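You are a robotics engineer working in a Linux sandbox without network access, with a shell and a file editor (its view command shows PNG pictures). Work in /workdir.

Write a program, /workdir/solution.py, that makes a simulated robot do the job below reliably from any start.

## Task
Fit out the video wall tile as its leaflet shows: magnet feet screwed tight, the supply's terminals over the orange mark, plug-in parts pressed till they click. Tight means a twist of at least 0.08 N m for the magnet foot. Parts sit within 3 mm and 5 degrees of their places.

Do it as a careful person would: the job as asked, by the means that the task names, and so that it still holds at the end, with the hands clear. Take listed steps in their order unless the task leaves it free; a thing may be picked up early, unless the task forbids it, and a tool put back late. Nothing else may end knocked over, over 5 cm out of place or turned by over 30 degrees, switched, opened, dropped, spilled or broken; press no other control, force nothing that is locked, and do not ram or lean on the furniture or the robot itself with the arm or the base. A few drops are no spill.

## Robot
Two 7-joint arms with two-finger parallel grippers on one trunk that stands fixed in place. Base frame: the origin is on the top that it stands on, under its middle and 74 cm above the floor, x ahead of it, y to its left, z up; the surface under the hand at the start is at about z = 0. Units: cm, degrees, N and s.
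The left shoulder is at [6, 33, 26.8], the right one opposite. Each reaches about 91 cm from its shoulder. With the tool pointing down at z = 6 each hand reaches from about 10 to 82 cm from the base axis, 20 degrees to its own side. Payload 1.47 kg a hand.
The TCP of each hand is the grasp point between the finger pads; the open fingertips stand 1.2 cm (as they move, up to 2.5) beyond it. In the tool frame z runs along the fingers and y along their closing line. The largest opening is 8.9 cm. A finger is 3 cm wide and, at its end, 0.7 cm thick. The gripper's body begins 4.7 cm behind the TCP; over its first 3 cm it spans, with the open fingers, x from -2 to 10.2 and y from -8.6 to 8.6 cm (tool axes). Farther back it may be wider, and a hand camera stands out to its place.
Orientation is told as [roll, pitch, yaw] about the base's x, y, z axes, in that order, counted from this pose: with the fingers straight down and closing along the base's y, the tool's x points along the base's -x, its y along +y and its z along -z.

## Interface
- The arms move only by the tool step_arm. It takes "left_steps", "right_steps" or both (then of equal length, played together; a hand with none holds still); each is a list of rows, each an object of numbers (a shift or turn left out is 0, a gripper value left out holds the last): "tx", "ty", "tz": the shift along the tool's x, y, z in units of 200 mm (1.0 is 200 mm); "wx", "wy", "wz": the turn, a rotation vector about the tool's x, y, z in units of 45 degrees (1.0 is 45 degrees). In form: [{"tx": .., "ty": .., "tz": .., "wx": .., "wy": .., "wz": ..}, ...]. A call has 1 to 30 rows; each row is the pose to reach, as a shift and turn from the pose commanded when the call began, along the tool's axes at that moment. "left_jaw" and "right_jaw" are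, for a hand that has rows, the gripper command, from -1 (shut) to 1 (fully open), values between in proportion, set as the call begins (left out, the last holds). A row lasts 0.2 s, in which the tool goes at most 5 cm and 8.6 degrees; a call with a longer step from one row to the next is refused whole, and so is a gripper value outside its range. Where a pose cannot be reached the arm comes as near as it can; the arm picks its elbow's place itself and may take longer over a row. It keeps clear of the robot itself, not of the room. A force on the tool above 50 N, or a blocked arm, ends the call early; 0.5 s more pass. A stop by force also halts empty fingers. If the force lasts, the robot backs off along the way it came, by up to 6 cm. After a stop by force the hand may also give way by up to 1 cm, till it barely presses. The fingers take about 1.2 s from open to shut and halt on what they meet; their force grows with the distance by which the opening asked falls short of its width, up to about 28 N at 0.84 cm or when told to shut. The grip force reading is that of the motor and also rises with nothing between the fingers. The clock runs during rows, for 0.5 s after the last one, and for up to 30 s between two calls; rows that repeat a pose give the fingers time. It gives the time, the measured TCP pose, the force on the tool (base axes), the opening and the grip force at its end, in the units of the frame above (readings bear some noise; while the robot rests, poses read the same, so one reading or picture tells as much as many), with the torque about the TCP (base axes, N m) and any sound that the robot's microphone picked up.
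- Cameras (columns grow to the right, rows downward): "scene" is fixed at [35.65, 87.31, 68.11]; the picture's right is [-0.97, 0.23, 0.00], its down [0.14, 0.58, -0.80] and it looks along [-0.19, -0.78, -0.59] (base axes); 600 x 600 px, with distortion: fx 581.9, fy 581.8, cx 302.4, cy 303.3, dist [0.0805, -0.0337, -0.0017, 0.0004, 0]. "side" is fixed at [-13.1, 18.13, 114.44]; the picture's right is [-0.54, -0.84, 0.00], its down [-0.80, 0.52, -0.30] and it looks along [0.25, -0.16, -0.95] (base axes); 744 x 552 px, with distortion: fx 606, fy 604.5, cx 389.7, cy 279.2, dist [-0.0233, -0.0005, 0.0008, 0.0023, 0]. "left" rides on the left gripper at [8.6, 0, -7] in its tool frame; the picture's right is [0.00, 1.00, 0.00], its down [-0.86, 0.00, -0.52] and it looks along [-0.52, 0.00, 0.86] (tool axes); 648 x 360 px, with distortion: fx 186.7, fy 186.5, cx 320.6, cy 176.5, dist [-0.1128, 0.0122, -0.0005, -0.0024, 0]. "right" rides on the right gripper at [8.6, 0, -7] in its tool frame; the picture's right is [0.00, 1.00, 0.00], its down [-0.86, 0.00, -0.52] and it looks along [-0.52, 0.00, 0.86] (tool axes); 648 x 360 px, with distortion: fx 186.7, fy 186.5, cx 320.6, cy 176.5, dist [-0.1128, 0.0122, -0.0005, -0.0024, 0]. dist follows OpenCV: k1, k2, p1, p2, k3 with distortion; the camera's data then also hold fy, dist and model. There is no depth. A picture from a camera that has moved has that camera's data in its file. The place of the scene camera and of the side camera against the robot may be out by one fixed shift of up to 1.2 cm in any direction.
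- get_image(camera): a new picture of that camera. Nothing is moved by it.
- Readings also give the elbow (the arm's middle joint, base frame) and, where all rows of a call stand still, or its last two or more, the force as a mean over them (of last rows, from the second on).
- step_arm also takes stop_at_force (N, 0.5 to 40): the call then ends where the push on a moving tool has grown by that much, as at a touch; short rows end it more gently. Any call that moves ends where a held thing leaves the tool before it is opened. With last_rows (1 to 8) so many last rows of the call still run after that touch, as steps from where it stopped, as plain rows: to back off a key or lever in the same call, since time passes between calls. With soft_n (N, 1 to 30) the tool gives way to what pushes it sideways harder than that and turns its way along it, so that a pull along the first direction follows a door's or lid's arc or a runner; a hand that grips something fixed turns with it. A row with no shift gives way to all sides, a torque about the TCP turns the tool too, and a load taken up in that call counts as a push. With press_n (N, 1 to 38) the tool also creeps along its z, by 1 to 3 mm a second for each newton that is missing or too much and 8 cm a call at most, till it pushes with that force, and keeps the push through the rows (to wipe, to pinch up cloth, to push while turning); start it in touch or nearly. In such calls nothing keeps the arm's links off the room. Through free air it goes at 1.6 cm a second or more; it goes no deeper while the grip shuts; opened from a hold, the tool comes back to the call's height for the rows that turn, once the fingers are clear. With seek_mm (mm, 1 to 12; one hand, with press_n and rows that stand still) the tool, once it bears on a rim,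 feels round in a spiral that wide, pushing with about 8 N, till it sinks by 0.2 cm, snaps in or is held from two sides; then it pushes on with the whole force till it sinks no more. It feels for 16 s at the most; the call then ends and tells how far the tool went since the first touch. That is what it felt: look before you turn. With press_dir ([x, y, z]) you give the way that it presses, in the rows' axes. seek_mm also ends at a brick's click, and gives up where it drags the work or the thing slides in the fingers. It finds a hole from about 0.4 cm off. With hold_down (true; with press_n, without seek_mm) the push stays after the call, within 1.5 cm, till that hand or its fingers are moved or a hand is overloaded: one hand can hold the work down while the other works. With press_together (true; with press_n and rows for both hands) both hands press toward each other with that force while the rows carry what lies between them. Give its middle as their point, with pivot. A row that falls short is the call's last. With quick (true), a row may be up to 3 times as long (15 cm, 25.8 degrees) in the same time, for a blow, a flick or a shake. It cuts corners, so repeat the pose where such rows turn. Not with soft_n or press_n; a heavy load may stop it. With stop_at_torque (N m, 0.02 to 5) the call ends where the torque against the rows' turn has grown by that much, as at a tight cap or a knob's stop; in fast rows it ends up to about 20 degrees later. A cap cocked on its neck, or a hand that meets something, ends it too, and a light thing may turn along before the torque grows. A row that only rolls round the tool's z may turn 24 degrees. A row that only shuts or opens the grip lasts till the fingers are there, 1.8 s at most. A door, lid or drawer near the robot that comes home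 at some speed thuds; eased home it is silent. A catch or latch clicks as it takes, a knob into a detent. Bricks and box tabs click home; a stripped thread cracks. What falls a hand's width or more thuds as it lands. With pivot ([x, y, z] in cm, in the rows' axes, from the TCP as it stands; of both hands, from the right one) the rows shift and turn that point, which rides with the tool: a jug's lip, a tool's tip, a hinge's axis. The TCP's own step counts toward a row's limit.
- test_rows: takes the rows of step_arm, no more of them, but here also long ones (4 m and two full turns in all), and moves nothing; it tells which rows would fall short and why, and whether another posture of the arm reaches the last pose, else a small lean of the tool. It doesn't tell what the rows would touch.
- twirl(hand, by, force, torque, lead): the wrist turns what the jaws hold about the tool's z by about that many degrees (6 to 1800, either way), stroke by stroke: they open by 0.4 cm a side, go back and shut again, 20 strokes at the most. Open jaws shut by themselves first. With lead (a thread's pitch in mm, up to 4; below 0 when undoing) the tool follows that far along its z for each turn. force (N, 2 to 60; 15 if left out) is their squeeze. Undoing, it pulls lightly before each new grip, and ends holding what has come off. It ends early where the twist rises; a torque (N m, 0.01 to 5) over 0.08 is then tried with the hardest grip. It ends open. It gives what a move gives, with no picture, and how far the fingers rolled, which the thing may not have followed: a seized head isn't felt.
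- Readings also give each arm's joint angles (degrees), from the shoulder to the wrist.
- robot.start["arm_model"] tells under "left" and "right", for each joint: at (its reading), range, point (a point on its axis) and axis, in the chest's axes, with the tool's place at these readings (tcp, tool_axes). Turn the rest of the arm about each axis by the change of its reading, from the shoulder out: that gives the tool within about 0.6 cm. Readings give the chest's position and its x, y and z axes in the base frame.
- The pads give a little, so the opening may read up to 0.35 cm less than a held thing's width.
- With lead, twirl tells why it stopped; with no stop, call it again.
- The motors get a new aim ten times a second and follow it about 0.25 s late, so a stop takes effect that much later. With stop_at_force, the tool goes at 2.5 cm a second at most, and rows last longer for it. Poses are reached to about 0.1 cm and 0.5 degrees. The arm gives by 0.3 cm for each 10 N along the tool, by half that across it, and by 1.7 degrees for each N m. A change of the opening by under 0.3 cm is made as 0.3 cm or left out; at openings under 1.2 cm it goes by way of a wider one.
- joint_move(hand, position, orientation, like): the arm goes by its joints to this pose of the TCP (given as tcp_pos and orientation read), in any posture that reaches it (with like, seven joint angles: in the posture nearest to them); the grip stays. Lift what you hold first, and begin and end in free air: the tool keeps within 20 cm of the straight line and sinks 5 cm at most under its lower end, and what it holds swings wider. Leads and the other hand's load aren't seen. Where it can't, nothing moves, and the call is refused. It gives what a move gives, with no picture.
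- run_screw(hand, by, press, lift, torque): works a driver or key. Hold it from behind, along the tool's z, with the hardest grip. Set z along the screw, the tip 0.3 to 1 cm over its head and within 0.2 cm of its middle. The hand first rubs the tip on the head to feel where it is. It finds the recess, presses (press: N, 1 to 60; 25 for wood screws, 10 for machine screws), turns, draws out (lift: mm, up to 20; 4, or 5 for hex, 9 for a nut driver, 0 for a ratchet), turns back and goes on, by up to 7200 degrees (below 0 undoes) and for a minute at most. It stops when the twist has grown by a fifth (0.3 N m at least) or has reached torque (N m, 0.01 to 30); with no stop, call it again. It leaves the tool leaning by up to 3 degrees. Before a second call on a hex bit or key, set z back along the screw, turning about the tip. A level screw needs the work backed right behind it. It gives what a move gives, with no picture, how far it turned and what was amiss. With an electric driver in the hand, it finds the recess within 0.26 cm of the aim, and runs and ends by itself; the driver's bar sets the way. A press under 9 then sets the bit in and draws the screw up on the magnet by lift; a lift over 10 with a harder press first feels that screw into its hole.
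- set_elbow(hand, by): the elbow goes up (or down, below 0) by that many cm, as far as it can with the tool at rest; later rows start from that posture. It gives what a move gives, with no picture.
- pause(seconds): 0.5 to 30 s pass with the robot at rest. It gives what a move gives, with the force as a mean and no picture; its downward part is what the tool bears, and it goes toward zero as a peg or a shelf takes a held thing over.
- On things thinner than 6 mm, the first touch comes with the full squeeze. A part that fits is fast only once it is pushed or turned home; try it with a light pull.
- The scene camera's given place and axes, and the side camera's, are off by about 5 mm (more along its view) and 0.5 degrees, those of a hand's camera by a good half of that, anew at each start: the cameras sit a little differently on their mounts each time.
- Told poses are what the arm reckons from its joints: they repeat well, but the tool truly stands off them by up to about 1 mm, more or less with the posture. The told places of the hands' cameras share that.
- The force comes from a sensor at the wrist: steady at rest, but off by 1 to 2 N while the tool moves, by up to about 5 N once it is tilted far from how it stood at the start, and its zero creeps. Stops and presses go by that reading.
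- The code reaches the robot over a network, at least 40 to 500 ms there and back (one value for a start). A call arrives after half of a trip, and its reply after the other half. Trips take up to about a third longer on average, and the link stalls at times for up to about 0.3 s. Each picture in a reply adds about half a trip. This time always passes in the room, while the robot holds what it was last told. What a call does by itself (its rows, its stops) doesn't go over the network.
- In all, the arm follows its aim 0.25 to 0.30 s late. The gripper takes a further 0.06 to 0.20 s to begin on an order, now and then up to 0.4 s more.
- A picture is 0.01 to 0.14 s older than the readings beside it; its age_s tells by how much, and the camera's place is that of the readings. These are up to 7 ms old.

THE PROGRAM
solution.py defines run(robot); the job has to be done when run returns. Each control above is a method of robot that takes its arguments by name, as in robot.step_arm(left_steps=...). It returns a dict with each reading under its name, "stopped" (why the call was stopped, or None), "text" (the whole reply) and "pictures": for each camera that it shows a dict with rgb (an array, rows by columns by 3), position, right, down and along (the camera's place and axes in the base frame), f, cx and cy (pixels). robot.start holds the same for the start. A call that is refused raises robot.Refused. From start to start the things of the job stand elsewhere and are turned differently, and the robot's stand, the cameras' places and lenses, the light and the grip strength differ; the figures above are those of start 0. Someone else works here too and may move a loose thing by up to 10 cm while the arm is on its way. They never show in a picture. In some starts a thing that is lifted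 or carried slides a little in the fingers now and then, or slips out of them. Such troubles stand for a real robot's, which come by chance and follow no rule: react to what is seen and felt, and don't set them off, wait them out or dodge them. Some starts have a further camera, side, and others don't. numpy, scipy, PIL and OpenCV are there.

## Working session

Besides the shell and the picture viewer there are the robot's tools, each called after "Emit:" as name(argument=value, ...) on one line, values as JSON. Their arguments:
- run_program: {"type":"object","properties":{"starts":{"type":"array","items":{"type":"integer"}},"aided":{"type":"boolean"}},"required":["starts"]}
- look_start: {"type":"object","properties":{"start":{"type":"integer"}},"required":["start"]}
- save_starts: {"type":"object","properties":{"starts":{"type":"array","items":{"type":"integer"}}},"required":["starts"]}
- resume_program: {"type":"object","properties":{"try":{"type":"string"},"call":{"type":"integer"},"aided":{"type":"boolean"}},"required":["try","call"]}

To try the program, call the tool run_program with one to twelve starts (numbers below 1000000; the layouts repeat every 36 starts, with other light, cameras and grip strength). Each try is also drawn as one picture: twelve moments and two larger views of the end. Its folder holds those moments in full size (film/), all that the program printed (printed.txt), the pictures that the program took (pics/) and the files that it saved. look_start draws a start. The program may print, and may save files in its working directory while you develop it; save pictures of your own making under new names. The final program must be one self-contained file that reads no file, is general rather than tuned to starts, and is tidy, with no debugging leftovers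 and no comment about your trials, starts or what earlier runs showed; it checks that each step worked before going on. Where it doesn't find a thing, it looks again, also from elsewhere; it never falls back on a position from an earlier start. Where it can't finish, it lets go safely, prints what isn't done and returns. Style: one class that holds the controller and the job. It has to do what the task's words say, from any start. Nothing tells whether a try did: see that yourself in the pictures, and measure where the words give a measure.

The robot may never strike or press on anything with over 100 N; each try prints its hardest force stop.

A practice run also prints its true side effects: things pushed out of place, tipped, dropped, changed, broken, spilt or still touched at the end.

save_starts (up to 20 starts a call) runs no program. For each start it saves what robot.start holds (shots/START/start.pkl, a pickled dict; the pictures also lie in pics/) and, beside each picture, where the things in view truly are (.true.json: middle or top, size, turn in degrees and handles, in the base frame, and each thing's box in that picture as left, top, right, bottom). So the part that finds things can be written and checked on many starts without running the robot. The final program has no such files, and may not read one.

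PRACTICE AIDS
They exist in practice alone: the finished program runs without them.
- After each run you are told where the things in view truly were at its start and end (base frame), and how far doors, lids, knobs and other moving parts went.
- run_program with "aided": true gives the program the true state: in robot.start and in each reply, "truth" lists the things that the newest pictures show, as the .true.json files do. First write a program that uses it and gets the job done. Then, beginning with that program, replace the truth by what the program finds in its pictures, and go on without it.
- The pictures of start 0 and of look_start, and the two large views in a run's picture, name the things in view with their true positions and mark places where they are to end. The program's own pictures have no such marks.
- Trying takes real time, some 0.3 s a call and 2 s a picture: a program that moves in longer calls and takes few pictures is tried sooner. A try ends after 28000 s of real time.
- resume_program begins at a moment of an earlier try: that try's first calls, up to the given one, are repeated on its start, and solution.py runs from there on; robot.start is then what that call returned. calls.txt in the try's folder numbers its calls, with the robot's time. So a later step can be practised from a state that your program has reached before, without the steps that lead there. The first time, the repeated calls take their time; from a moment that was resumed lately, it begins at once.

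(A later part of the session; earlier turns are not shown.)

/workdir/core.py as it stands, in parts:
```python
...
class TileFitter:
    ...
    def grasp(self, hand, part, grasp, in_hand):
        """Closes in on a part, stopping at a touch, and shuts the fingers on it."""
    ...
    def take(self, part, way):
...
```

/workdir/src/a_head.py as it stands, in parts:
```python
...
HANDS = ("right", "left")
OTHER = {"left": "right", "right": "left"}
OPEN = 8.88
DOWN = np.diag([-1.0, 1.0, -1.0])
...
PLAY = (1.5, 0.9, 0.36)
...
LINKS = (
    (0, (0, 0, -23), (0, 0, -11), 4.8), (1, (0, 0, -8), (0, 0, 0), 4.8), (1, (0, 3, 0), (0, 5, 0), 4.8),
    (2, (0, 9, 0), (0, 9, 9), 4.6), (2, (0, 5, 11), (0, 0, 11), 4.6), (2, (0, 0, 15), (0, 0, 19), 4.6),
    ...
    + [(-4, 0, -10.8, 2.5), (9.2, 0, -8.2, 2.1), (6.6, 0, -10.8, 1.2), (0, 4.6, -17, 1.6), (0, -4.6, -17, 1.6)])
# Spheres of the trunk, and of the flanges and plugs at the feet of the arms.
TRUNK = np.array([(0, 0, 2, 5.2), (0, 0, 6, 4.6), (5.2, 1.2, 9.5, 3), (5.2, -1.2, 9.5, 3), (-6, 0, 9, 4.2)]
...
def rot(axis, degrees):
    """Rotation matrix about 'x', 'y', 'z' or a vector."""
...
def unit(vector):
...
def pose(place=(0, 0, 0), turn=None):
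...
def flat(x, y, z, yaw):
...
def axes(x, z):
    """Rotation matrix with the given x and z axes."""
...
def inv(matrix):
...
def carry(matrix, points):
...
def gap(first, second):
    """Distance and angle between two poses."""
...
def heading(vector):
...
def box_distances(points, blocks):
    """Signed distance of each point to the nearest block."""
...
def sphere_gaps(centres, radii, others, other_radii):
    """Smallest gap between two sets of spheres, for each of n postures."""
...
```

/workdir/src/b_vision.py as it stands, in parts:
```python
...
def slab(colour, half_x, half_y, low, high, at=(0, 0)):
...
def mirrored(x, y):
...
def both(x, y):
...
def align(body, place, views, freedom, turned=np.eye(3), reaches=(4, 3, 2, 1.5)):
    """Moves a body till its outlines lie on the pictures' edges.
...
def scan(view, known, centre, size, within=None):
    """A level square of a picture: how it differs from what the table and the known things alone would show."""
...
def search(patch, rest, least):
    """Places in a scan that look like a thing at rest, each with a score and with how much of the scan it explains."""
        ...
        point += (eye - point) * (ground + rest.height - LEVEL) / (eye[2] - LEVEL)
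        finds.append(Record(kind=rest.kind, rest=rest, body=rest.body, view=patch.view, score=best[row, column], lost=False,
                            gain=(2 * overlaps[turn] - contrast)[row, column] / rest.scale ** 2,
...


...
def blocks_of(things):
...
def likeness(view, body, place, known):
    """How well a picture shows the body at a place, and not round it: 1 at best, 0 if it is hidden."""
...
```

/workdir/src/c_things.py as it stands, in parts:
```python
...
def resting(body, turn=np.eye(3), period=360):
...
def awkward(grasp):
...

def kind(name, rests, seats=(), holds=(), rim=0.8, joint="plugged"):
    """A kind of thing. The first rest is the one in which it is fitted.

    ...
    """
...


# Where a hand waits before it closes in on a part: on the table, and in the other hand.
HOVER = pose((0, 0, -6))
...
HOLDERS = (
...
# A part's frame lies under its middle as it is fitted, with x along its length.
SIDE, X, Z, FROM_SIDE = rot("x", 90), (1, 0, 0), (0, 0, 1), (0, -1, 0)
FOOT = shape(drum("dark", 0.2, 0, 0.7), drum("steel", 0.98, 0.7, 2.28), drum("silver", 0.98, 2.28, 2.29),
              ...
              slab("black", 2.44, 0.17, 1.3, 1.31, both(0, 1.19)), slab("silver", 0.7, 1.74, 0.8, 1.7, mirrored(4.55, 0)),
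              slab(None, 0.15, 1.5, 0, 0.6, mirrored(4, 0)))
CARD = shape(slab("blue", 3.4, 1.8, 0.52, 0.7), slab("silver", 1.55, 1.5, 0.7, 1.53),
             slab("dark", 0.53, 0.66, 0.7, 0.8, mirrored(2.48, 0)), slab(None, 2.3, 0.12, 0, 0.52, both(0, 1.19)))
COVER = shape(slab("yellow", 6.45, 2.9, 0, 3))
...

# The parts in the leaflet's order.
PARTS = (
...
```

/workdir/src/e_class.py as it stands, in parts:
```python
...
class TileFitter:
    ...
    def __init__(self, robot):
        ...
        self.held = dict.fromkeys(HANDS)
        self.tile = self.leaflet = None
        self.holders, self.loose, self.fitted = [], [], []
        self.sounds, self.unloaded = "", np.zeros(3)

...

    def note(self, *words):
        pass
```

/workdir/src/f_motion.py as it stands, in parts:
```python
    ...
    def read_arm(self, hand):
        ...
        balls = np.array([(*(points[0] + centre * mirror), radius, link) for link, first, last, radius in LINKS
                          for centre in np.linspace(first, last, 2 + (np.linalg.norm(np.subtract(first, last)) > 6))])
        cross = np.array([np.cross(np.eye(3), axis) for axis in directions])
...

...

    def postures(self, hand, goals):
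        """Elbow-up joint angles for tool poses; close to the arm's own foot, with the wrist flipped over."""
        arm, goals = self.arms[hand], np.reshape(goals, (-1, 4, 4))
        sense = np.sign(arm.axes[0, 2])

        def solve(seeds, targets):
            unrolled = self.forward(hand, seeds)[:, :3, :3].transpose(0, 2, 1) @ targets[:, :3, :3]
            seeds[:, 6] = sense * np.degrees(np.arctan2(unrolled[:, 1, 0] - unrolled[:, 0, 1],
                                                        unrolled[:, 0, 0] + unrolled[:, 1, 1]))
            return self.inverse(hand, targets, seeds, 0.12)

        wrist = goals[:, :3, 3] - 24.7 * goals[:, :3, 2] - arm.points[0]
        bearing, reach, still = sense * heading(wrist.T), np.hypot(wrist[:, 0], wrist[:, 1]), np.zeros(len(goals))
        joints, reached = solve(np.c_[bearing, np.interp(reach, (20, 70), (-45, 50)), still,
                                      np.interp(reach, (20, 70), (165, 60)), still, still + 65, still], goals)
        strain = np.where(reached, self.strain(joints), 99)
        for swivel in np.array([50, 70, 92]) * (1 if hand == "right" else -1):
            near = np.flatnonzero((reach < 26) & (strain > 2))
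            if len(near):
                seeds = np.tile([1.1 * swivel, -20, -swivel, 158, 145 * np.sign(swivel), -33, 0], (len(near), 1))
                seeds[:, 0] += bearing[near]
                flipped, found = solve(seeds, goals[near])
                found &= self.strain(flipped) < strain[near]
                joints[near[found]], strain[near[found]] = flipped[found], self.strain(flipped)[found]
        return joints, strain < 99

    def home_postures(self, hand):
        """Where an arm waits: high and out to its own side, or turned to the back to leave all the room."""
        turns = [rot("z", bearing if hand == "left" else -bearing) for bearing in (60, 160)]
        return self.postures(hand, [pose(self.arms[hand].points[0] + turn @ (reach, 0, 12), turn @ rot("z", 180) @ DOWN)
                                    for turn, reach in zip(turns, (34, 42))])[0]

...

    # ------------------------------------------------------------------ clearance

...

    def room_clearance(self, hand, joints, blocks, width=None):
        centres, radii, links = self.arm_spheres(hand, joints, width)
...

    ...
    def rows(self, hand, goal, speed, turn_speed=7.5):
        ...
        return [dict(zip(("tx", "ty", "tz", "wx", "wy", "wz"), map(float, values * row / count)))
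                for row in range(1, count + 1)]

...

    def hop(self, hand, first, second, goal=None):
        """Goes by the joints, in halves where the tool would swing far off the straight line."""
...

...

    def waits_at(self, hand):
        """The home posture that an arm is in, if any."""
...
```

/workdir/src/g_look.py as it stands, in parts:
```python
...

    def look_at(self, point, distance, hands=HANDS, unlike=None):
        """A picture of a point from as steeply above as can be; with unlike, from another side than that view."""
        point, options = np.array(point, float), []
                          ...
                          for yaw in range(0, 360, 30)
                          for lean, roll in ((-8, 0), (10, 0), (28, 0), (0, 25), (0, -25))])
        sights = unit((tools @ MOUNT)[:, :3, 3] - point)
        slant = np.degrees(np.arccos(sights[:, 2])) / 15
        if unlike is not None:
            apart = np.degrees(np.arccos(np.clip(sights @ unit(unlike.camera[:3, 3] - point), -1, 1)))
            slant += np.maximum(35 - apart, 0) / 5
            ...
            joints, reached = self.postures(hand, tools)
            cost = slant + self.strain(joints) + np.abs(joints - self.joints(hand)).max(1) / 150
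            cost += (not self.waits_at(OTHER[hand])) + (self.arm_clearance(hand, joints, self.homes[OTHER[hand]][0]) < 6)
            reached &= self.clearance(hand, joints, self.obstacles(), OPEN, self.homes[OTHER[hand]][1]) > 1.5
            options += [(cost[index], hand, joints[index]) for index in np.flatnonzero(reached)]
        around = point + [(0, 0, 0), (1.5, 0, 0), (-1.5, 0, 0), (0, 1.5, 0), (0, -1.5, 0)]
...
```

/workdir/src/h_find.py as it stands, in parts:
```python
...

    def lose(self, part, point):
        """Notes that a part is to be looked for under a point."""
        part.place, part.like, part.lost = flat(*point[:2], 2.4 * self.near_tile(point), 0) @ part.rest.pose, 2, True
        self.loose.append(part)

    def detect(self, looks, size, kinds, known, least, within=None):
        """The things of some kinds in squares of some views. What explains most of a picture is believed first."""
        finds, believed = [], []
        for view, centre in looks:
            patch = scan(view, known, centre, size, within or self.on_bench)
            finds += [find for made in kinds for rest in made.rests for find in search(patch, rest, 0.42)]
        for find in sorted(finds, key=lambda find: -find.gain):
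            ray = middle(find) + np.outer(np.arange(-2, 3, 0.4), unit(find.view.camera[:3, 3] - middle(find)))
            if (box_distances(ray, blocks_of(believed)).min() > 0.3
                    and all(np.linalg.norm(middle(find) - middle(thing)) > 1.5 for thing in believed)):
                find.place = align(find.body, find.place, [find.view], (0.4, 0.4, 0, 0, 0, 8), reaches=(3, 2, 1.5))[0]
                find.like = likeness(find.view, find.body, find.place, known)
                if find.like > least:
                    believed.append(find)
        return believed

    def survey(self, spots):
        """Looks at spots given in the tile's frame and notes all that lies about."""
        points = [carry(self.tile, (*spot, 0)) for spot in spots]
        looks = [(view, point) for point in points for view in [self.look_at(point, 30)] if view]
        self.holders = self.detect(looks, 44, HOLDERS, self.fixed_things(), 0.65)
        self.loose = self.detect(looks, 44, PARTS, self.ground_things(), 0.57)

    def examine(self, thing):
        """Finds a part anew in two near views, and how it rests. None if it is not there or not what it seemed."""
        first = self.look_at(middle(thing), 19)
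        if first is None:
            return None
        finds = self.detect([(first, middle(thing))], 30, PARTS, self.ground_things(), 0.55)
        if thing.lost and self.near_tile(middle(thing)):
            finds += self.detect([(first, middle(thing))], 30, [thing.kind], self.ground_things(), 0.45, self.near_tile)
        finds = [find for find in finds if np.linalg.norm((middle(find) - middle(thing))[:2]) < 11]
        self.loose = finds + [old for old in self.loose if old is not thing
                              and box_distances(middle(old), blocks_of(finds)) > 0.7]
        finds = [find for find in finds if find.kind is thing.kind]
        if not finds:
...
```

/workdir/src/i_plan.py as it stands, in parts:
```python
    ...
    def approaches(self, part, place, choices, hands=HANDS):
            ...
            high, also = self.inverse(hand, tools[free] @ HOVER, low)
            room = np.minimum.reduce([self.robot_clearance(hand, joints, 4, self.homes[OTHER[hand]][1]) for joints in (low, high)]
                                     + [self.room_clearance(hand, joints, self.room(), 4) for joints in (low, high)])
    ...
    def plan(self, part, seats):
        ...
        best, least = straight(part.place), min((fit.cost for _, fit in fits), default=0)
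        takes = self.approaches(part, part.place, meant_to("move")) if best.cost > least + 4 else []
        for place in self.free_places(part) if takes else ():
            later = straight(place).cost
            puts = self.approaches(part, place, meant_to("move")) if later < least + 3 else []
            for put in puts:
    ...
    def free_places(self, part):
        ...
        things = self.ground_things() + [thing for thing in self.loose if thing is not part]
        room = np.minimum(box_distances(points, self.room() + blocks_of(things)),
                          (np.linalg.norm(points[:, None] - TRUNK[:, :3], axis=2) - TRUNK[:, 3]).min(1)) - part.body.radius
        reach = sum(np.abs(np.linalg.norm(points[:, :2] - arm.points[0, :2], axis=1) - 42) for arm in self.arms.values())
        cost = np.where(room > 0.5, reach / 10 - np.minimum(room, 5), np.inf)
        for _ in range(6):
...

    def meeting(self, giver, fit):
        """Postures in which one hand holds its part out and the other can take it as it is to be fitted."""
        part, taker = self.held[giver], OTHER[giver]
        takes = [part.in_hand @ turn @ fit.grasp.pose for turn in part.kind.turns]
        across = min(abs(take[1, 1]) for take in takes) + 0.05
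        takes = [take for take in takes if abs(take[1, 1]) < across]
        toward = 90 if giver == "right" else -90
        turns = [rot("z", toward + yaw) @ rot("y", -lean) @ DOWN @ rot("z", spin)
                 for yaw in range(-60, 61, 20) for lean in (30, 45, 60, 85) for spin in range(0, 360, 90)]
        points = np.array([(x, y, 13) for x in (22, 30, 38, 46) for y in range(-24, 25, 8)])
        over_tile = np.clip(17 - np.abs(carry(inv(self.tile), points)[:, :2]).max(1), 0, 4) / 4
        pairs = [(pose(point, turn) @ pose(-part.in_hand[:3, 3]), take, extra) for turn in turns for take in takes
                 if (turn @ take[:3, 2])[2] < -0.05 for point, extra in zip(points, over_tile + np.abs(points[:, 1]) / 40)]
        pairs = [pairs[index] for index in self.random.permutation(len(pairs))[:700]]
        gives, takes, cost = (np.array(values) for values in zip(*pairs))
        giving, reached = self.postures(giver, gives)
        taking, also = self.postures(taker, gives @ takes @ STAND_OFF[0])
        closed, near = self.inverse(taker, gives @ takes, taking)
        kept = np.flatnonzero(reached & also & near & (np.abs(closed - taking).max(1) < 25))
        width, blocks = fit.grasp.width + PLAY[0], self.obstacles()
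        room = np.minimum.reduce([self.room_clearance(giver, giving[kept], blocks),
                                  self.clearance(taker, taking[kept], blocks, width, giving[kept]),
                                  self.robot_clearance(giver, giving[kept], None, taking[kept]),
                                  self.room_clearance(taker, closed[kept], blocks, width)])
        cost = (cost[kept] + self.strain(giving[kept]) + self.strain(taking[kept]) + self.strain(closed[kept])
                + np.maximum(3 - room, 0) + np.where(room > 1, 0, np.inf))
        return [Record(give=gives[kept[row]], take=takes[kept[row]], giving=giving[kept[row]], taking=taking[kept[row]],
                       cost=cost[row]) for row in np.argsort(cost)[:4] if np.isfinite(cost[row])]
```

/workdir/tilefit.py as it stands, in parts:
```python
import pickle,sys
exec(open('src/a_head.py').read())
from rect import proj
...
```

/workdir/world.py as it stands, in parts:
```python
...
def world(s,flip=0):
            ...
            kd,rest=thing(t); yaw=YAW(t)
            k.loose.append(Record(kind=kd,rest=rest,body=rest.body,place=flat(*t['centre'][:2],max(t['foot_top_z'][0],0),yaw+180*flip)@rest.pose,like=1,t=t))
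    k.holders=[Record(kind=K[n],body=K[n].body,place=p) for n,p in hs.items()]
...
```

```bash
cd /workdir && cp -r src src_bak1 && python3 - <<'E'
def sub(p,a,b,n=1):
    s=open(p).read(); assert s.count(a)>=1,(p,a); open(p,'w').write(s.replace(a,b) if n==0 else s.replace(a,b,n))
def cut(p,a,b,new):
    s=open(p).read(); i=s.index(a); j=s.index(b,i) if b else len(s); open(p,'w').write(s[:i]+new+s[j:])
p='src/a_head.py'
sub(p,'(0, (0, 0, -23), (0, 0, -11), 4.8)','(0, (0, 0, -26.5), (0, 0, -12), 6.1)')
cut(p,'# Spheres of the trunk','\n\n\ndef rot','''# Spheres of the trunk, and of the plugs at the feet of the arms.
TRUNK = np.array([(0, 0, 2, 5.2), (0, 0, 6, 4.6), (5.2, 1.2, 9.5, 3), (5.2, -1.2, 9.5, 3), (-6, 0, 9, 4.2)]
                 + [(-0.19 * z + 2, 0, z, 2.8) for z in range(12, 92, 4)] + [(-2, y, 2, 3.6) for y in (-34, 32)])''')
p='src/f_motion.py'
sub(p,'2 + (np.linalg.norm(np.subtract(first, last)) > 6))','2 + int(np.linalg.norm(np.subtract(first, last)) / 6))')
cut(p,'    def postures(','    # ------------------------------------------------------------------ clearance','''    def postures(self, hand, goals):
        """Elbow-up joint angles for tool poses, and which of the poses are in reach."""
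        arm, goals = self.arms[hand], np.reshape(goals, (-1, 4, 4))
        sense = np.sign(arm.axes[0, 2])
        wrist = goals[:, :3, 3] - 24.7 * goals[:, :3, 2] - arm.points[0]
        reach, still = np.hypot(wrist[:, 0], wrist[:, 1]), np.zeros(len(goals))
        seeds = np.c_[sense * heading(wrist.T), np.interp(reach, (20, 70), (-45, 50)), still,
                      np.interp(reach, (20, 70), (165, 60)), still, still + 65, still]
        rolled = self.forward(hand, seeds)[:, :3, :3].transpose(0, 2, 1) @ goals[:, :3, :3]
        seeds[:, 6] = sense * heading((rolled[:, 0, 0] + rolled[:, 1, 1], rolled[:, 1, 0] - rolled[:, 0, 1]))
        return self.inverse(hand, goals, seeds, 0.12)

    def home_postures(self, hand):
        """Where an arm waits: high and out to its own side, or turned to the back to leave all the room."""
        homes = self.postures(hand, [pose(self.arms[hand].points[0] + (reach, 0, 12), rot("z", 180) @ DOWN)
                                     for reach in (34, 42, 42)])[0]
        homes[:, 0] = np.sign(self.arms[hand].axes[0, 2] * self.arms[hand].points[0, 1]) * np.array([60, 155, 195])
        return homes

    def strain(self, joints):
        """How awkward postures are: near a joint's end, stretched out or with a straight wrist."""
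        joints = np.abs(np.atleast_2d(joints))
        return (np.maximum(joints[:, 6] - 125, 0) / 35 + np.maximum(joints[:, 3] - 160, 0) / 10
                + np.maximum(55 - joints[:, 3], 0) / 20 + np.maximum(30 - joints[:, 5], 0) / 15
                + joints[:, 2] / 90 + np.maximum(joints[:, 4] - 90, 0) / 40)

    def failures_near(self, hand, joints):
        """For each posture, how often a step has failed in one like it."""
        return sum(np.abs(joints - failed).max(-1) < 9 for failed in self.failed[hand])

''')
sub(p,'''    def room_clearance(self''','''    def best_clearance(self, hand, joints, width):
        """Gap between an arm and the robot once the other arm has made way."""
        return np.max([self.robot_clearance(hand, joints, width, home) for home in self.homes[OTHER[hand]][1:]], axis=0)

    def room_clearance(self''')
cut(p,'    def hop(','    def waits_at','''    def hop(self, hand, first, second, goal=None, retries=2):
        """Goes by the joints: in halves where the tool would swing wide, and in short stretches with a part in hand."""
        line = self.forward(hand, np.linspace(first, second, 9))
        places, middle = line[:, :3, 3], (first + second) / 2
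        swing = np.linalg.norm(places - np.linspace(places[0], places[-1], 9), axis=1).max()
        long = np.linalg.norm(places[-1] - places[0]) > 14 or np.abs(second - first).max() > 70
        if swing < 12 and places[:, 2].min() > places[[0, -1], 2].min() - 3 and not (long and self.held[hand]):
            goal = line[-1] if goal is None else goal
            angles = Rotation.from_matrix(goal[:3, :3] @ DOWN).as_euler("xyz", degrees=True)
            try:
                reply = self.call("joint_move", hand=hand, position=goal[:3, 3].tolist(), orientation=angles.tolist(),
                                  like=second.tolist())
                return not reply["stopped"] and gap(self.tool(hand), goal)[0] < 1
            except self.robot.Refused:
                self.note("refused", hand, goal[:3, 3], second, retries)
                retries -= 1
        return (retries >= 0 and self.hop(hand, first, middle, None, retries)
                and self.hop(hand, middle, second, goal, retries))

    def travel(self, hand, joints, goal=None):
        """Takes an arm to a posture through free air; tells whether it got there."""
        path = self.route(hand, joints, self.obstacles()) or self.route(hand, joints, self.obstacles())
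        if path and all(self.hop(hand, self.joints(hand), node, goal if node is path[-1] else None) for node in path):
            return True
        self.note("no travel", hand, bool(path), joints)
        self.failed[hand].append(joints)
        return False

''')
p='src/e_class.py'
sub(p,'''        self.tile = self''','''        self.failed = {hand: [] for hand in HANDS}
        self.tile = self''')
sub(p,'''        self.sounds, self.unloaded = "", np.zeros(3)''','''        self.upset, self.setbacks = [], 0
        self.sounds, self.unloaded = "", np.zeros(3)''')
sub(p,'''
    def note(self, *words):
        pass
''','')

p='src/c_things.py'
cut(p,'def kind(','# Where a hand waits','''def kind(name, rests, seats=(), holds=(), rim=0.8, joint="plugged", fallen=()):
    """A kind of thing. The first rest is the one in which it is fitted; fallen ones are looked for after a fall.

    Seats are in the tile's frame and lie rim below the top of their sockets.
    """
    body, period = rests[0].body, rests[0].period
    low, high = body.corners.min(0), body.corners.max(0)
    half = (high - low) / 2
    radius = max(half[2], 0.9)
    spread = [np.linspace(-1, 1, int(np.ceil(side / radius))) * max(side - 0.7 * radius, 0) for side in half[:2]]
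    made = Record(name=name, rests=rests, fallen=list(fallen), body=body, rim=rim, joint=joint,
                  seats=[flat(*seat) for seat in seats],
                  grasps=list(holds) + [other for grasp in holds if grasp.use == "move" for other in awkward(grasp)],
                  turns=np.array([flat(0, 0, 0, yaw) for yaw in range(0, 360, period or 15)]),
                  balls=np.array([(x, y, half[2], 1.2 * radius) for x, y in itertools.product(*spread)]))
    for rest in rests + made.fallen:
        rest.kind = made
    return made


''')
sub(p,'SIDE, X, Z, FROM_SIDE = rot("x", 90), (1, 0, 0), (0, 0, 1), (0, -1, 0)','''SIDE, OVER = rot("x", 90), rot("x", 180)
X, Y, Z = np.eye(3)''')
sub(p,'slab(None, 0.15, 1.5, 0, 0.6, mirrored(4, 0))','slab("gold", 0.15, 1.5, 0, 0.6, mirrored(4, 0))')
sub(p,'slab(None, 2.3, 0.12, 0, 0.52, both(0, 1.19))','slab("gold", 2.3, 0.12, 0, 0.52, both(0, 1.19))')
cut(p,'# The parts in the leaflet',None,'''def from_below(width, height, x=0.0, closing=Y):
    """The grasps of a part that lies upside down; they leave its top to the other hand."""
    return grasps("give", width, [(end, 0, height) for end in dict.fromkeys((x, -x))], Z, closing)


def plug(name, body, y):
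    return kind(name, [resting(body, period=0)], [(-10.2, y, 2.6, 0)],
                from_above(2.6, 1.2) + from_below(1.7, 0.65) + grasps("give", 1.7, (0, -0.8, -0.85), -Y, X)
                + grasps("move", 2.6, (0, -0.9, 1.8), -Y, X), fallen=[resting(body, SIDE), resting(body, OVER, 0)])


# The parts in the leaflet's order.
PARTS = (
    kind("magnet foot", [resting(FOOT, period=0), resting(LYING_FOOT, SIDE)],
         [(*place, 2.7, 0) for place in mirrored(10.1, 10.1)],
         from_above(1.96, 1.1) + from_below(0.4, 0.58) + grasps("give", 1.96, (0, -0.7, -0.35), -Y, X)
         + grasps("move", 1.96, (0, -0.7, 1.5), -Y, X) + grasps("move", 2.3, (0, -0.7, 1.15), -Y, Z)
         + grasps("move", 1.96, (0, 0, 1.9), Z), 0.7, "screwed", [resting(LYING_FOOT, OVER, 0)]),
    kind("hub board", [resting(BOARD, period=180)], [(1.4, 0, 2.47, 90)],
         from_above(4.6, 0.25, 1.5) + from_below(4.6, 1.3, 3.6), 0.52, fallen=[resting(BOARD, OVER, 180)]),
    kind("receiving card", [resting(CARD, period=180)], [(1.4, 0, 3.25, 90)],
         from_above(3.0, 0.82) + grasps("move", 6.8, (0, 0, 0.2), -Z, X) + from_below(6.8, 1.2, closing=X)
         + grasps("move", 3.6, (0, 0, 1.2), Z), 0.53, fallen=[resting(CARD, OVER, 180)]),
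    kind("hub cover", [resting(COVER, period=180)], [(1.4, 0, 2.4, 90)],
         from_above(5.8, 1.3, 1.5) + from_below(5.8, 1.7, 3.8)
         + grasps("give", 3.0, [(x, 0, 1.5) for x in (-5.2, 5.2)], -Y, Z), 1.2, "laid",
         [resting(COVER, OVER, 180), resting(COVER, SIDE, 180)]),
    kind("power supply", [resting(SUPPLY)], [(-5.2, 0, 2.4, -90)],
         from_above(4.4, 1.2, 1.2) + from_below(4.4, 1.7, 3.5)
         + [grasp for side in (-Y, Y) for grasp in grasps("give", 2.45, [(x, 0, 1.22) for x in (-3.5, 3.5)], side, Z)],
         1.0, "laid", [resting(SUPPLY, turn) for turn in (OVER, SIDE, SIDE.T)]),
    plug("power inlet", INLET, 4.6),
    plug("power outlet", OUTLET, -4.6),
    kind("side lock", [resting(LOCK, period=180), resting(LOCK, SIDE)], [(0, side * 10.15, 2.6, 0) for side in (-1, 1)],
         from_above(1.6, 1.0) + from_below(5.3, 1.7, closing=X)
         + grasps("give", 5.3, [(0, -0.55, 0.5), (0, -0.55, 1.4)], -Y, X) + grasps("move", 5.3, (0, -0.55, 1.4), -Y, X)
         + grasps("move", 2.08, (0, -0.55, 1.04), -Y, Z) + grasps("move", 1.6, (0, 0, 1.7), Z),
         fallen=[resting(LOCK, OVER, 180)]),
    kind("locating pin", [resting(PIN, period=0), resting(PIN, SIDE)], [(10.6, side * 5.2, 2.6, 0) for side in (-1, 1)],
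         from_above(1.24, 1.0) + grasps("give", 0.54, (0, -0.42, -0.87), -Y, X)
         + grasps("move", 1.24, (0, -0.42, 1.45), -Y, X) + grasps("move", 2.9, (0, -0.42, 1.45), -Y, Z)),
    kind("carrying handle", [resting(HANDLE, period=180), resting(HANDLE, SIDE)], [(6.97, 0, 2.6, 90)],
         from_above(1.4, 2.7) + from_below(1.36, 2.4, 4.43)
         + grasps("give", 1.24, [(x, -0.48, 1.1) for x in (-4.43, 4.43)], -Y, X)
         + grasps("move", 1.32, [(x, -0.48, 3.51) for x in (0, -2, 2)], -Y, Z)
         + grasps("move", 1.24, [(x, -0.48, 1.1) for x in (-4.43, 4.43)], -Y, X), fallen=[resting(HANDLE, OVER, 180)]))
''')

p='src/g_look.py'
sub(p,'''            cost = slant + self.strain(joints) + np.abs(joints - self.joints(hand)).max(1) / 150
''','''            room = np.minimum(self.room_clearance(hand, joints, self.obstacles(), OPEN),
                              self.best_clearance(hand, joints, OPEN))
            cost = slant + self.strain(joints) + np.abs(joints - self.joints(hand)).max(1) / 150
            cost += 4 * self.failures_near(hand, joints) + np.maximum(3 - room, 0)
''')
sub(p,'''            reached &= self.clearance(hand, joints, self.obstacles(), OPEN, self.homes[OTHER[hand]][1]) > 1.5
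''','')
sub(p,'np.flatnonzero(reached)]','np.flatnonzero(reached & (room > 1.5))]')
sub(p,'((-8, 0), (10, 0), (28, 0), (0, 25), (0, -25))','((-8, 0), (10, 0), (28, 0), (-28, 0), (0, 25), (0, -25))')

p='src/h_find.py'
cut(p,'    def lose(',None,'''    def lose(self, part, point):
        """Notes that a part is to be looked for under a point, lying any way up."""
        part.place, part.like = flat(*point[:2], 2.4 * self.near_tile(point), 0) @ part.rest.pose, 2
        self.loose.append(part)
        self.upset.append(part.kind.name)

    def rests_of(self, *kinds):
        return [rest for made in kinds for rest in made.rests + made.fallen * (made.name in self.upset)]

    def detect(self, looks, size, rests, known, least, within=None):
        """The things in squares of some views. What explains most of a picture is believed first."""
        finds, believed = [], []
        for view, centre in looks:
            patch = scan(view, known, centre, size, within or self.on_bench)
            finds += [find for rest in rests for find in search(patch, rest, min(least, 0.42))]
        for find in sorted(finds, key=lambda find: -find.gain):
            ray = middle(find) + np.outer(np.arange(-2, 3, 0.4), unit(find.view.camera[:3, 3] - middle(find)))
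            if (box_distances(ray, blocks_of(believed)).min() > 0.3
                    and all(np.linalg.norm(middle(find) - middle(thing)) > 1.5 for thing in believed)):
                find.place = align(find.body, find.place, [find.view], (0.4, 0.4, 0, 0, 0, 8), reaches=(3, 2, 1.5))[0]
                find.like = likeness(find.view, find.body, find.place, known)
                if find.like > least:
                    believed.append(find)
        return believed

    def detect_parts(self, looks, size, sought=None):
        """The parts in some views. For one that has fallen, the tile is searched too and less likeness will do."""
        known = self.ground_things()
        finds = self.detect(looks, size, self.rests_of(*PARTS), known, 0.56)
        if sought and sought.name in self.upset:
            others = known + [find for find in finds if find.kind is not sought]
            faint = self.detect(looks, size, self.rests_of(sought), others, 0.33,
                                lambda points: self.on_bench(points) | self.near_tile(points))
            finds += [find for find in faint if box_distances(middle(find), blocks_of(finds)) > 1]
        return finds

    def survey(self, spots, sought=None):
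        """Looks at spots given in the tile's frame and notes all that lies about."""
        points = [carry(self.tile, (*spot, 0)) for spot in spots]
        looks = [(view, point) for point in points for view in [self.look_at(point, 30)] if view]
        self.holders = max(self.detect(looks, 44, self.rests_of(*HOLDERS), self.fixed_things(), 0.65), self.holders, key=len)
        self.loose = self.detect_parts(looks, 44, sought)

    def examine(self, thing):
        """Finds a part anew in near views, and how it rests."""
        first = self.look_at(middle(thing), 19) or self.look_at(middle(thing), 28)
        if first is None:
            thing.like -= 0.3
            raise Setback("no camera gets a view of it")
        finds = [find for find in self.detect_parts([(first, middle(thing))], 30, thing.kind)
                 if np.linalg.norm((middle(find) - middle(thing))[:2]) < 13]
        self.loose = finds + [old for old in self.loose if old is not thing
                              and box_distances(middle(old), blocks_of(finds)) > 0.7]
        finds = [find for find in finds if find.kind is thing.kind]
        if not finds:
            raise Setback("it is not where it was thought to be")
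        part = min(finds, key=lambda find: np.linalg.norm(middle(find) - middle(thing)) - 20 * find.like)
        views = [first]
        for _ in range(2):
            view = self.look_at(middle(part), 17, [first.hand], views) or self.look_at(middle(part), 20, unlike=views)
            views += [view] if view else []
            fit = self.measure(part, views)
            if fit.score > 1.35 and not fit.tilted:
                break
        if fit.score < 1:
            self.loose = [old for old in self.loose if old is not part]
            raise Setback("what was found is something else")
        part.rest, part.body, part.place, part.tilted = fit.rest, fit.rest.body, fit.place, fit.tilted
        return part

    def measure(self, part, views):
        """Tries each way that a part may rest against some views; gives the one that fits best."""
        known = self.ground_things() + [thing for thing in self.loose if thing is not part]

        def tried(rest, place, freedom, tilted=False):
            place, support = align(rest.body, place, views, freedom, place[:3, :3] if tilted else np.eye(3),
                                   (7, 5, 3, 2, 1.5) if tilted else (5, 3, 2, 1.5))
            looks = np.mean([likeness(view, rest.body, place, known) for view in views])
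            points = carry(place, rest.body.points)
            on_table = abs(points[:, 2].min()) < 0.05
            borne = points[:, 2].min() > -0.3 and box_distances(points - (0, 0, 0.45), blocks_of(known)).min() < 0
            return Record(rest=rest, place=place, tilted=tilted,
                          score=support + looks - 0.06 * tilted - 0.3 * (not (borne or on_table and not tilted)))

        sight = views[0].camera[:3, 3] - middle(part)
        lowest = carry(part.place, part.body.corners)[:, 2].min()
        places = [pose(sight * (height - lowest) / sight[2]) @ part.place for height in np.arange(0, lowest + 3, 0.3)]
        likeliest = max(places, key=lambda place: likeness(views[-1], part.body, place, known))
        trials = [tried(rest, place @ inv(part.rest.pose) @ flat(0, 0, 0, yaw) @ rest.pose,
                        (0.4, 0.4, rise, 0, 0, 12 if rest.period else 0))
                  for place, rise in ((places[0], 0), (likeliest, 0.3)) for rest in self.rests_of(part.kind)
                  for yaw in range(0, rest.period or 1, 90 if rest is part.rest or part.rest.period else 30)]
        trials.sort(key=lambda trial: -trial.score)
        leans = [np.eye(3)] + [rot(axis, angle) for axis in "xy" for angle in (-35, -17, 17, 35)]
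        freedom = (0.4, 0.4, 0.4, 10, 10, 0 if len(part.kind.turns) > 2 else 10)
        for level in trials[:1 if trials[0].score > 1.45 else 3]:
            centre = pose(carry(level.place, level.rest.body.middle), (level.place @ inv(level.rest.pose))[:3, :3])
            for lean in leans[:1 if trials[0].score > 1.45 else None]:
                place = centre @ pose(turn=lean) @ inv(centre) @ level.place
                sunk = min(carry(place, level.rest.body.corners)[:, 2].min(), 0)
                trial = tried(level.rest, pose(-sight * sunk / sight[2]) @ place, freedom, True)
                trials += [trial] if gap(trial.place, level.place)[1] > 4 else []
        best = max(trials, key=lambda trial: trial.score)
        self.note("measured", self.rests_of(part.kind).index(best.rest) if False else [best.rest is r for r in self.rests_of(part.kind)].index(True), carry(best.place, best.rest.body.middle), np.sort([t.score for t in trials])[::-1][:3], "TILTED" * best.tilted, np.degrees(np.arccos(best.place[2, 2].clip(-1, 1))))
        return best
''')
sub(p,'self.rests_of(part.kind).index(best.rest) if False else ','')
sub('src/b_vision.py',' score=best[row, column], lost=False,',' score=best[row, column],')
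p='src/g_look.py'
sub(p,'unlike=None):','unlike=()):')
sub(p,'with unlike, from another side than that view','with unlike, from another side than those views')
sub(p,'''        if unlike is not None:
            apart = np.degrees(np.arccos(np.clip(sights @ unit(unlike.camera''','''        for view in unlike:
            apart = np.degrees(np.arccos(np.clip(sights @ unit(view.camera''')

p='src/i_plan.py'
cut(p,'            room = np.minimum.reduce([self.robot_clearance','            for row in','''            room = np.min([(self.best_clearance(hand, joints, 4), self.room_clearance(hand, joints, self.room(), 4))
                           for joints in (low, high)], axis=(0, 1))
            cost = (np.maximum(self.strain(low), self.strain(high)) + np.maximum(2.5 - room, 0)
                    + 6 * (0.45 - worth[free].max(1)) + np.degrees(np.arccos(-tools[free, 2, 2].clip(-1, 1))) / 15
                    + 4 * self.failures_near(hand, high))
''')
sub(p,'''        takes = self.approaches(part, part.place, meant_to("move")) if best.cost > least + 4 else []
''','''        best.cost += 8 * part.tilted
        takes = self.approaches(part, part.place, meant_to("move", "give")) if best.cost > least + 4 else []
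''')
sub(p,'''meant_to("move")) if later''','''meant_to("move", "give")) if later''')
cut(p,'        room = np.minimum(box_distances(points, self.room()','        cost = np.where','''        reaches = np.array([np.linalg.norm(points[:, :2] - arm.points[0, :2], axis=1) for arm in self.arms.values()])
        room = np.minimum.reduce([box_distances(points, self.room() + blocks_of(things)), reaches.min(0) - 12,
                                  np.linalg.norm(points, axis=1) - 9]) - part.body.radius
''')
sub(p,'reach / 10 - np.minimum','np.abs(reaches - 42).sum(0) / 10 - np.minimum')
cut(p,'    def meeting(',None,'''    def meeting(self, giver, fit):
        """Postures in which one hand holds its part out and the other can take it as it is to be fitted."""
        part, taker = self.held[giver], OTHER[giver]
        takes = [part.in_hand @ turn @ fit.grasp.pose for turn in part.kind.turns]
        across = min(abs(take[1, 1]) for take in takes) + 0.05
        width, blocks = fit.grasp.width + PLAY[0], self.obstacles()
        own, others = self.hand_spheres(giver, part.width), self.hand_spheres(taker, width)
        takes = [take for take in takes if abs(take[1, 1]) < across
                 and sphere_gaps(own[:, :3], own[:, 3], carry(take, others[:, :3]), others[:, 3]) > -0.45]
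        toward = 90 if giver == "right" else -90
        turns = [rot("z", toward + yaw) @ rot("y", -lean) @ DOWN @ rot("z", spin)
                 for yaw in range(-60, 61, 20) for lean in (30, 45, 60, 75, 90) for spin in range(0, 360, 90)]
        points = np.array(list(itertools.product((18, 24, 30, 38, 46), range(-24, 25, 8), (9, 12, 15))))
        over_tile = np.clip(17 - np.abs(carry(inv(self.tile), points)[:, :2]).max(1), 0, 4) / 3
        extras = over_tile + np.abs(points[:, 1]) / 40 + points[:, 2] / 4
        pairs = [(pose(point, turn) @ pose(-part.in_hand[:3, 3]), take, extra) for turn in turns for take in takes
                 if (turn @ take[:3, 2])[2] < 0.1 for point, extra in zip(points, extras)]
        if not pairs:
            return []
        pairs = [pairs[index] for index in self.random.permutation(len(pairs))[:1500]]
        gives, takes, cost = (np.array(values) for values in zip(*pairs))
        giving, reached = self.postures(giver, gives)
        taking, also = self.postures(taker, gives @ takes @ STAND_OFF[0])
        closed, near = self.inverse(taker, gives @ takes, taking)
        kept = np.flatnonzero(reached & also & near & (np.abs(closed - taking).max(1) < 25))
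        room = np.minimum.reduce([self.room_clearance(giver, giving[kept], blocks),
                                  self.clearance(taker, taking[kept], blocks, width, giving[kept]),
                                  self.robot_clearance(giver, giving[kept], None, taking[kept]),
                                  self.room_clearance(taker, closed[kept], blocks, width)])
        cost = (cost[kept] + self.strain(giving[kept]) + self.strain(taking[kept]) + self.strain(closed[kept])
                + np.maximum(3 - room, 0) + np.where(room > 1, 0, np.inf))
        return [Record(give=gives[kept[row]], take=takes[kept[row]], giving=giving[kept[row]], taking=taking[kept[row]],
                       cost=cost[row]) for row in np.argsort(cost)[:6] if np.isfinite(cost[row])]
''')
E
cat > t15.py <<'E'
from vt import *
from world import *
k=world(0); print(k.homes)
for kd in PARTS:
    out=[]
    for g in kd.grasps:
        if g.use!='give': continue
        f=[x for x in kd.grasps if x.use=='fit'][0]
        takes=[inv(g.pose)@t@f.pose for t in kd.turns]; ac=min(abs(t[1,1]) for t in takes)+.05
        own,oth=k.hand_spheres('left',g.width),k.hand_spheres('left',f.width+PLAY[0])
        k.held['right']=Record(kind=kd,in_hand=inv(g.pose),width=g.width); k.state=dict(k.state,right_width=g.width); t0=time.time(); M=k.meeting('right',Record(grasp=f))
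        out.append('%s:%s c%.1f z%.0f'%(g.pose[:3,2].round().astype(int),np.round([sphere_gaps(own[:,:3],own[:,3],carry(t,oth[:,:3]),oth[:,3]) for t in takes if abs(t[1,1])<ac],1),M[0].cost if M else 99,M[0].give[2,3] if M else 0))
    print(kd.name,len(kd.balls),*out,'%.1fs'%(time.time()-t0))
E
sed -i "s/like=1,t=t/like=1,t=t,tilted=False/" world.py; export OMP_NUM_THREADS=1 OPENBLAS_NUM_THREADS=1; python3 t15.py | sed 's/  */ /g'
```

```text
{'right': array([[ -60. , -25.34, 0. , 115.01, 0. , 90.33, 0.02],
 [-155. , -10.21, 0. , 101.61, 0. , 88.59, 0.02],
 [-195. , -10.21, 0. , 101.61, 0. , 88.59, 0.02]]), 'left': array([[ -60. , -25.35, -0. , 115.01, -0. , 90.33, 0.01],
 [-155. , -10.2 , -0. , 101.61, -0. , 88.59, 0.01],
 [-195. , -10.2 , -0. , 101.61, -0. , 88.59, 0.01]])}
magnet foot 1 [0 0 1]:[0.7 0.7] c7.8 z15 [0 0 1]:[0.7 0.7] c8.6 z15 [ 0 -1 0]:[0. 0.] c3.6 z13 [ 0 -1 0]:[0. 0.] c3.3 z10 0.7s
hub board 18 [0 0 1]:[0.5 0.5] c6.6 z15 [0 0 1]:[0.5 0.5] c6.7 z15 [0 0 1]:[0.5 0.5] c6.6 z15 [0 0 1]:[0.5 0.5] c7.0 z15 0.6s
receiving card 8 [0 0 1]:[2.1 2.1] c6.8 z12 [0 0 1]:[2.1 2.1] c11.2 z15 0.6s
hub cover 10 [0 0 1]:[0.8 0.8] c7.2 z15 [0 0 1]:[0.8 0.8] c7.4 z15 [0 0 1]:[0.8 0.8] c8.1 z15 [0 0 1]:[0.8 0.8] c7.2 z15 [ 0 -1 0]:[2. 2.] c2.9 z12 [ 0 -1 0]:[2. 2.] c2.9 z12 [ 0 -1 0]:[2. 2.] c3.2 z11 [ 0 -1 0]:[2. 2.] c3.6 z12 0.7s
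power supply 10 [0 0 1]:[0.5] c6.1 z15 [0 0 1]:[0.5] c6.1 z15 [0 0 1]:[0.5] c6.8 z15 [0 0 1]:[0.5] c7.1 z15 [ 0 -1 0]:[0.3] c2.9 z11 [ 0 -1 0]:[0.3] c2.7 z12 [ 0 -1 0]:[0.3] c4.0 z11 [ 0 -1 0]:[0.3] c4.0 z11 [0 1 0]:[0.3] c2.9 z12 [0 1 0]:[0.3] c3.0 z11 [0 1 0]:[0.3] c4.0 z12 [0 1 0]:[0.3] c4.2 z11 0.6s
power inlet 1 [0 0 1]:[1. 1.] c7.7 z15 [0 0 1]:[1. 1.] c7.7 z15 [ 0 -1 0]:[0.5 0.5] c3.5 z13 [ 0 -1 0]:[0. 0.] c3.0 z9 0.7s
power outlet 1 [0 0 1]:[1. 1.] c7.7 z15 [0 0 1]:[1. 1.] c8.8 z15 [ 0 -1 0]:[0.5 0.5] c3.6 z13 [ 0 -1 0]:[0. 0.] c3.2 z9 0.6s
side lock 3 [0 0 1]:[1.1 1.1] c7.9 z15 [0 0 1]:[1.1 1.1] c7.6 z15 [ 0 -1 0]:[0.9 0.9] c3.0 z11 [ 0 -1 0]:[0.6 0.6] c3.4 z10 [ 0 -1 0]:[0.9 0.9] c3.2 z11 [ 0 -1 0]:[0.9 0.9] c3.3 z11 0.7s
locating pin 1 [ 0 -1 0]:[0.2 0.2] c3.0 z10 [ 0 -1 0]:[0.2 0.2] c3.0 z10 0.7s
carrying handle 3 [0 0 1]:[1.5 1.5] c5.5 z15 [0 0 1]:[1.5 1.5] c6.0 z15 [0 0 1]:[1.5 1.5] c5.5 z15 [0 0 1]:[1.5 1.5] c5.5 z15 [ 0 -1 0]:[1.1 1.1] c2.9 z11 [ 0 -1 0]:[1.1 1.1] c2.8 z11 [ 0 -1 0]:[1.1 1.1] c3.2 z11 [ 0 -1 0]:[1.1 1.1] c2.9 z11 0.6s
```

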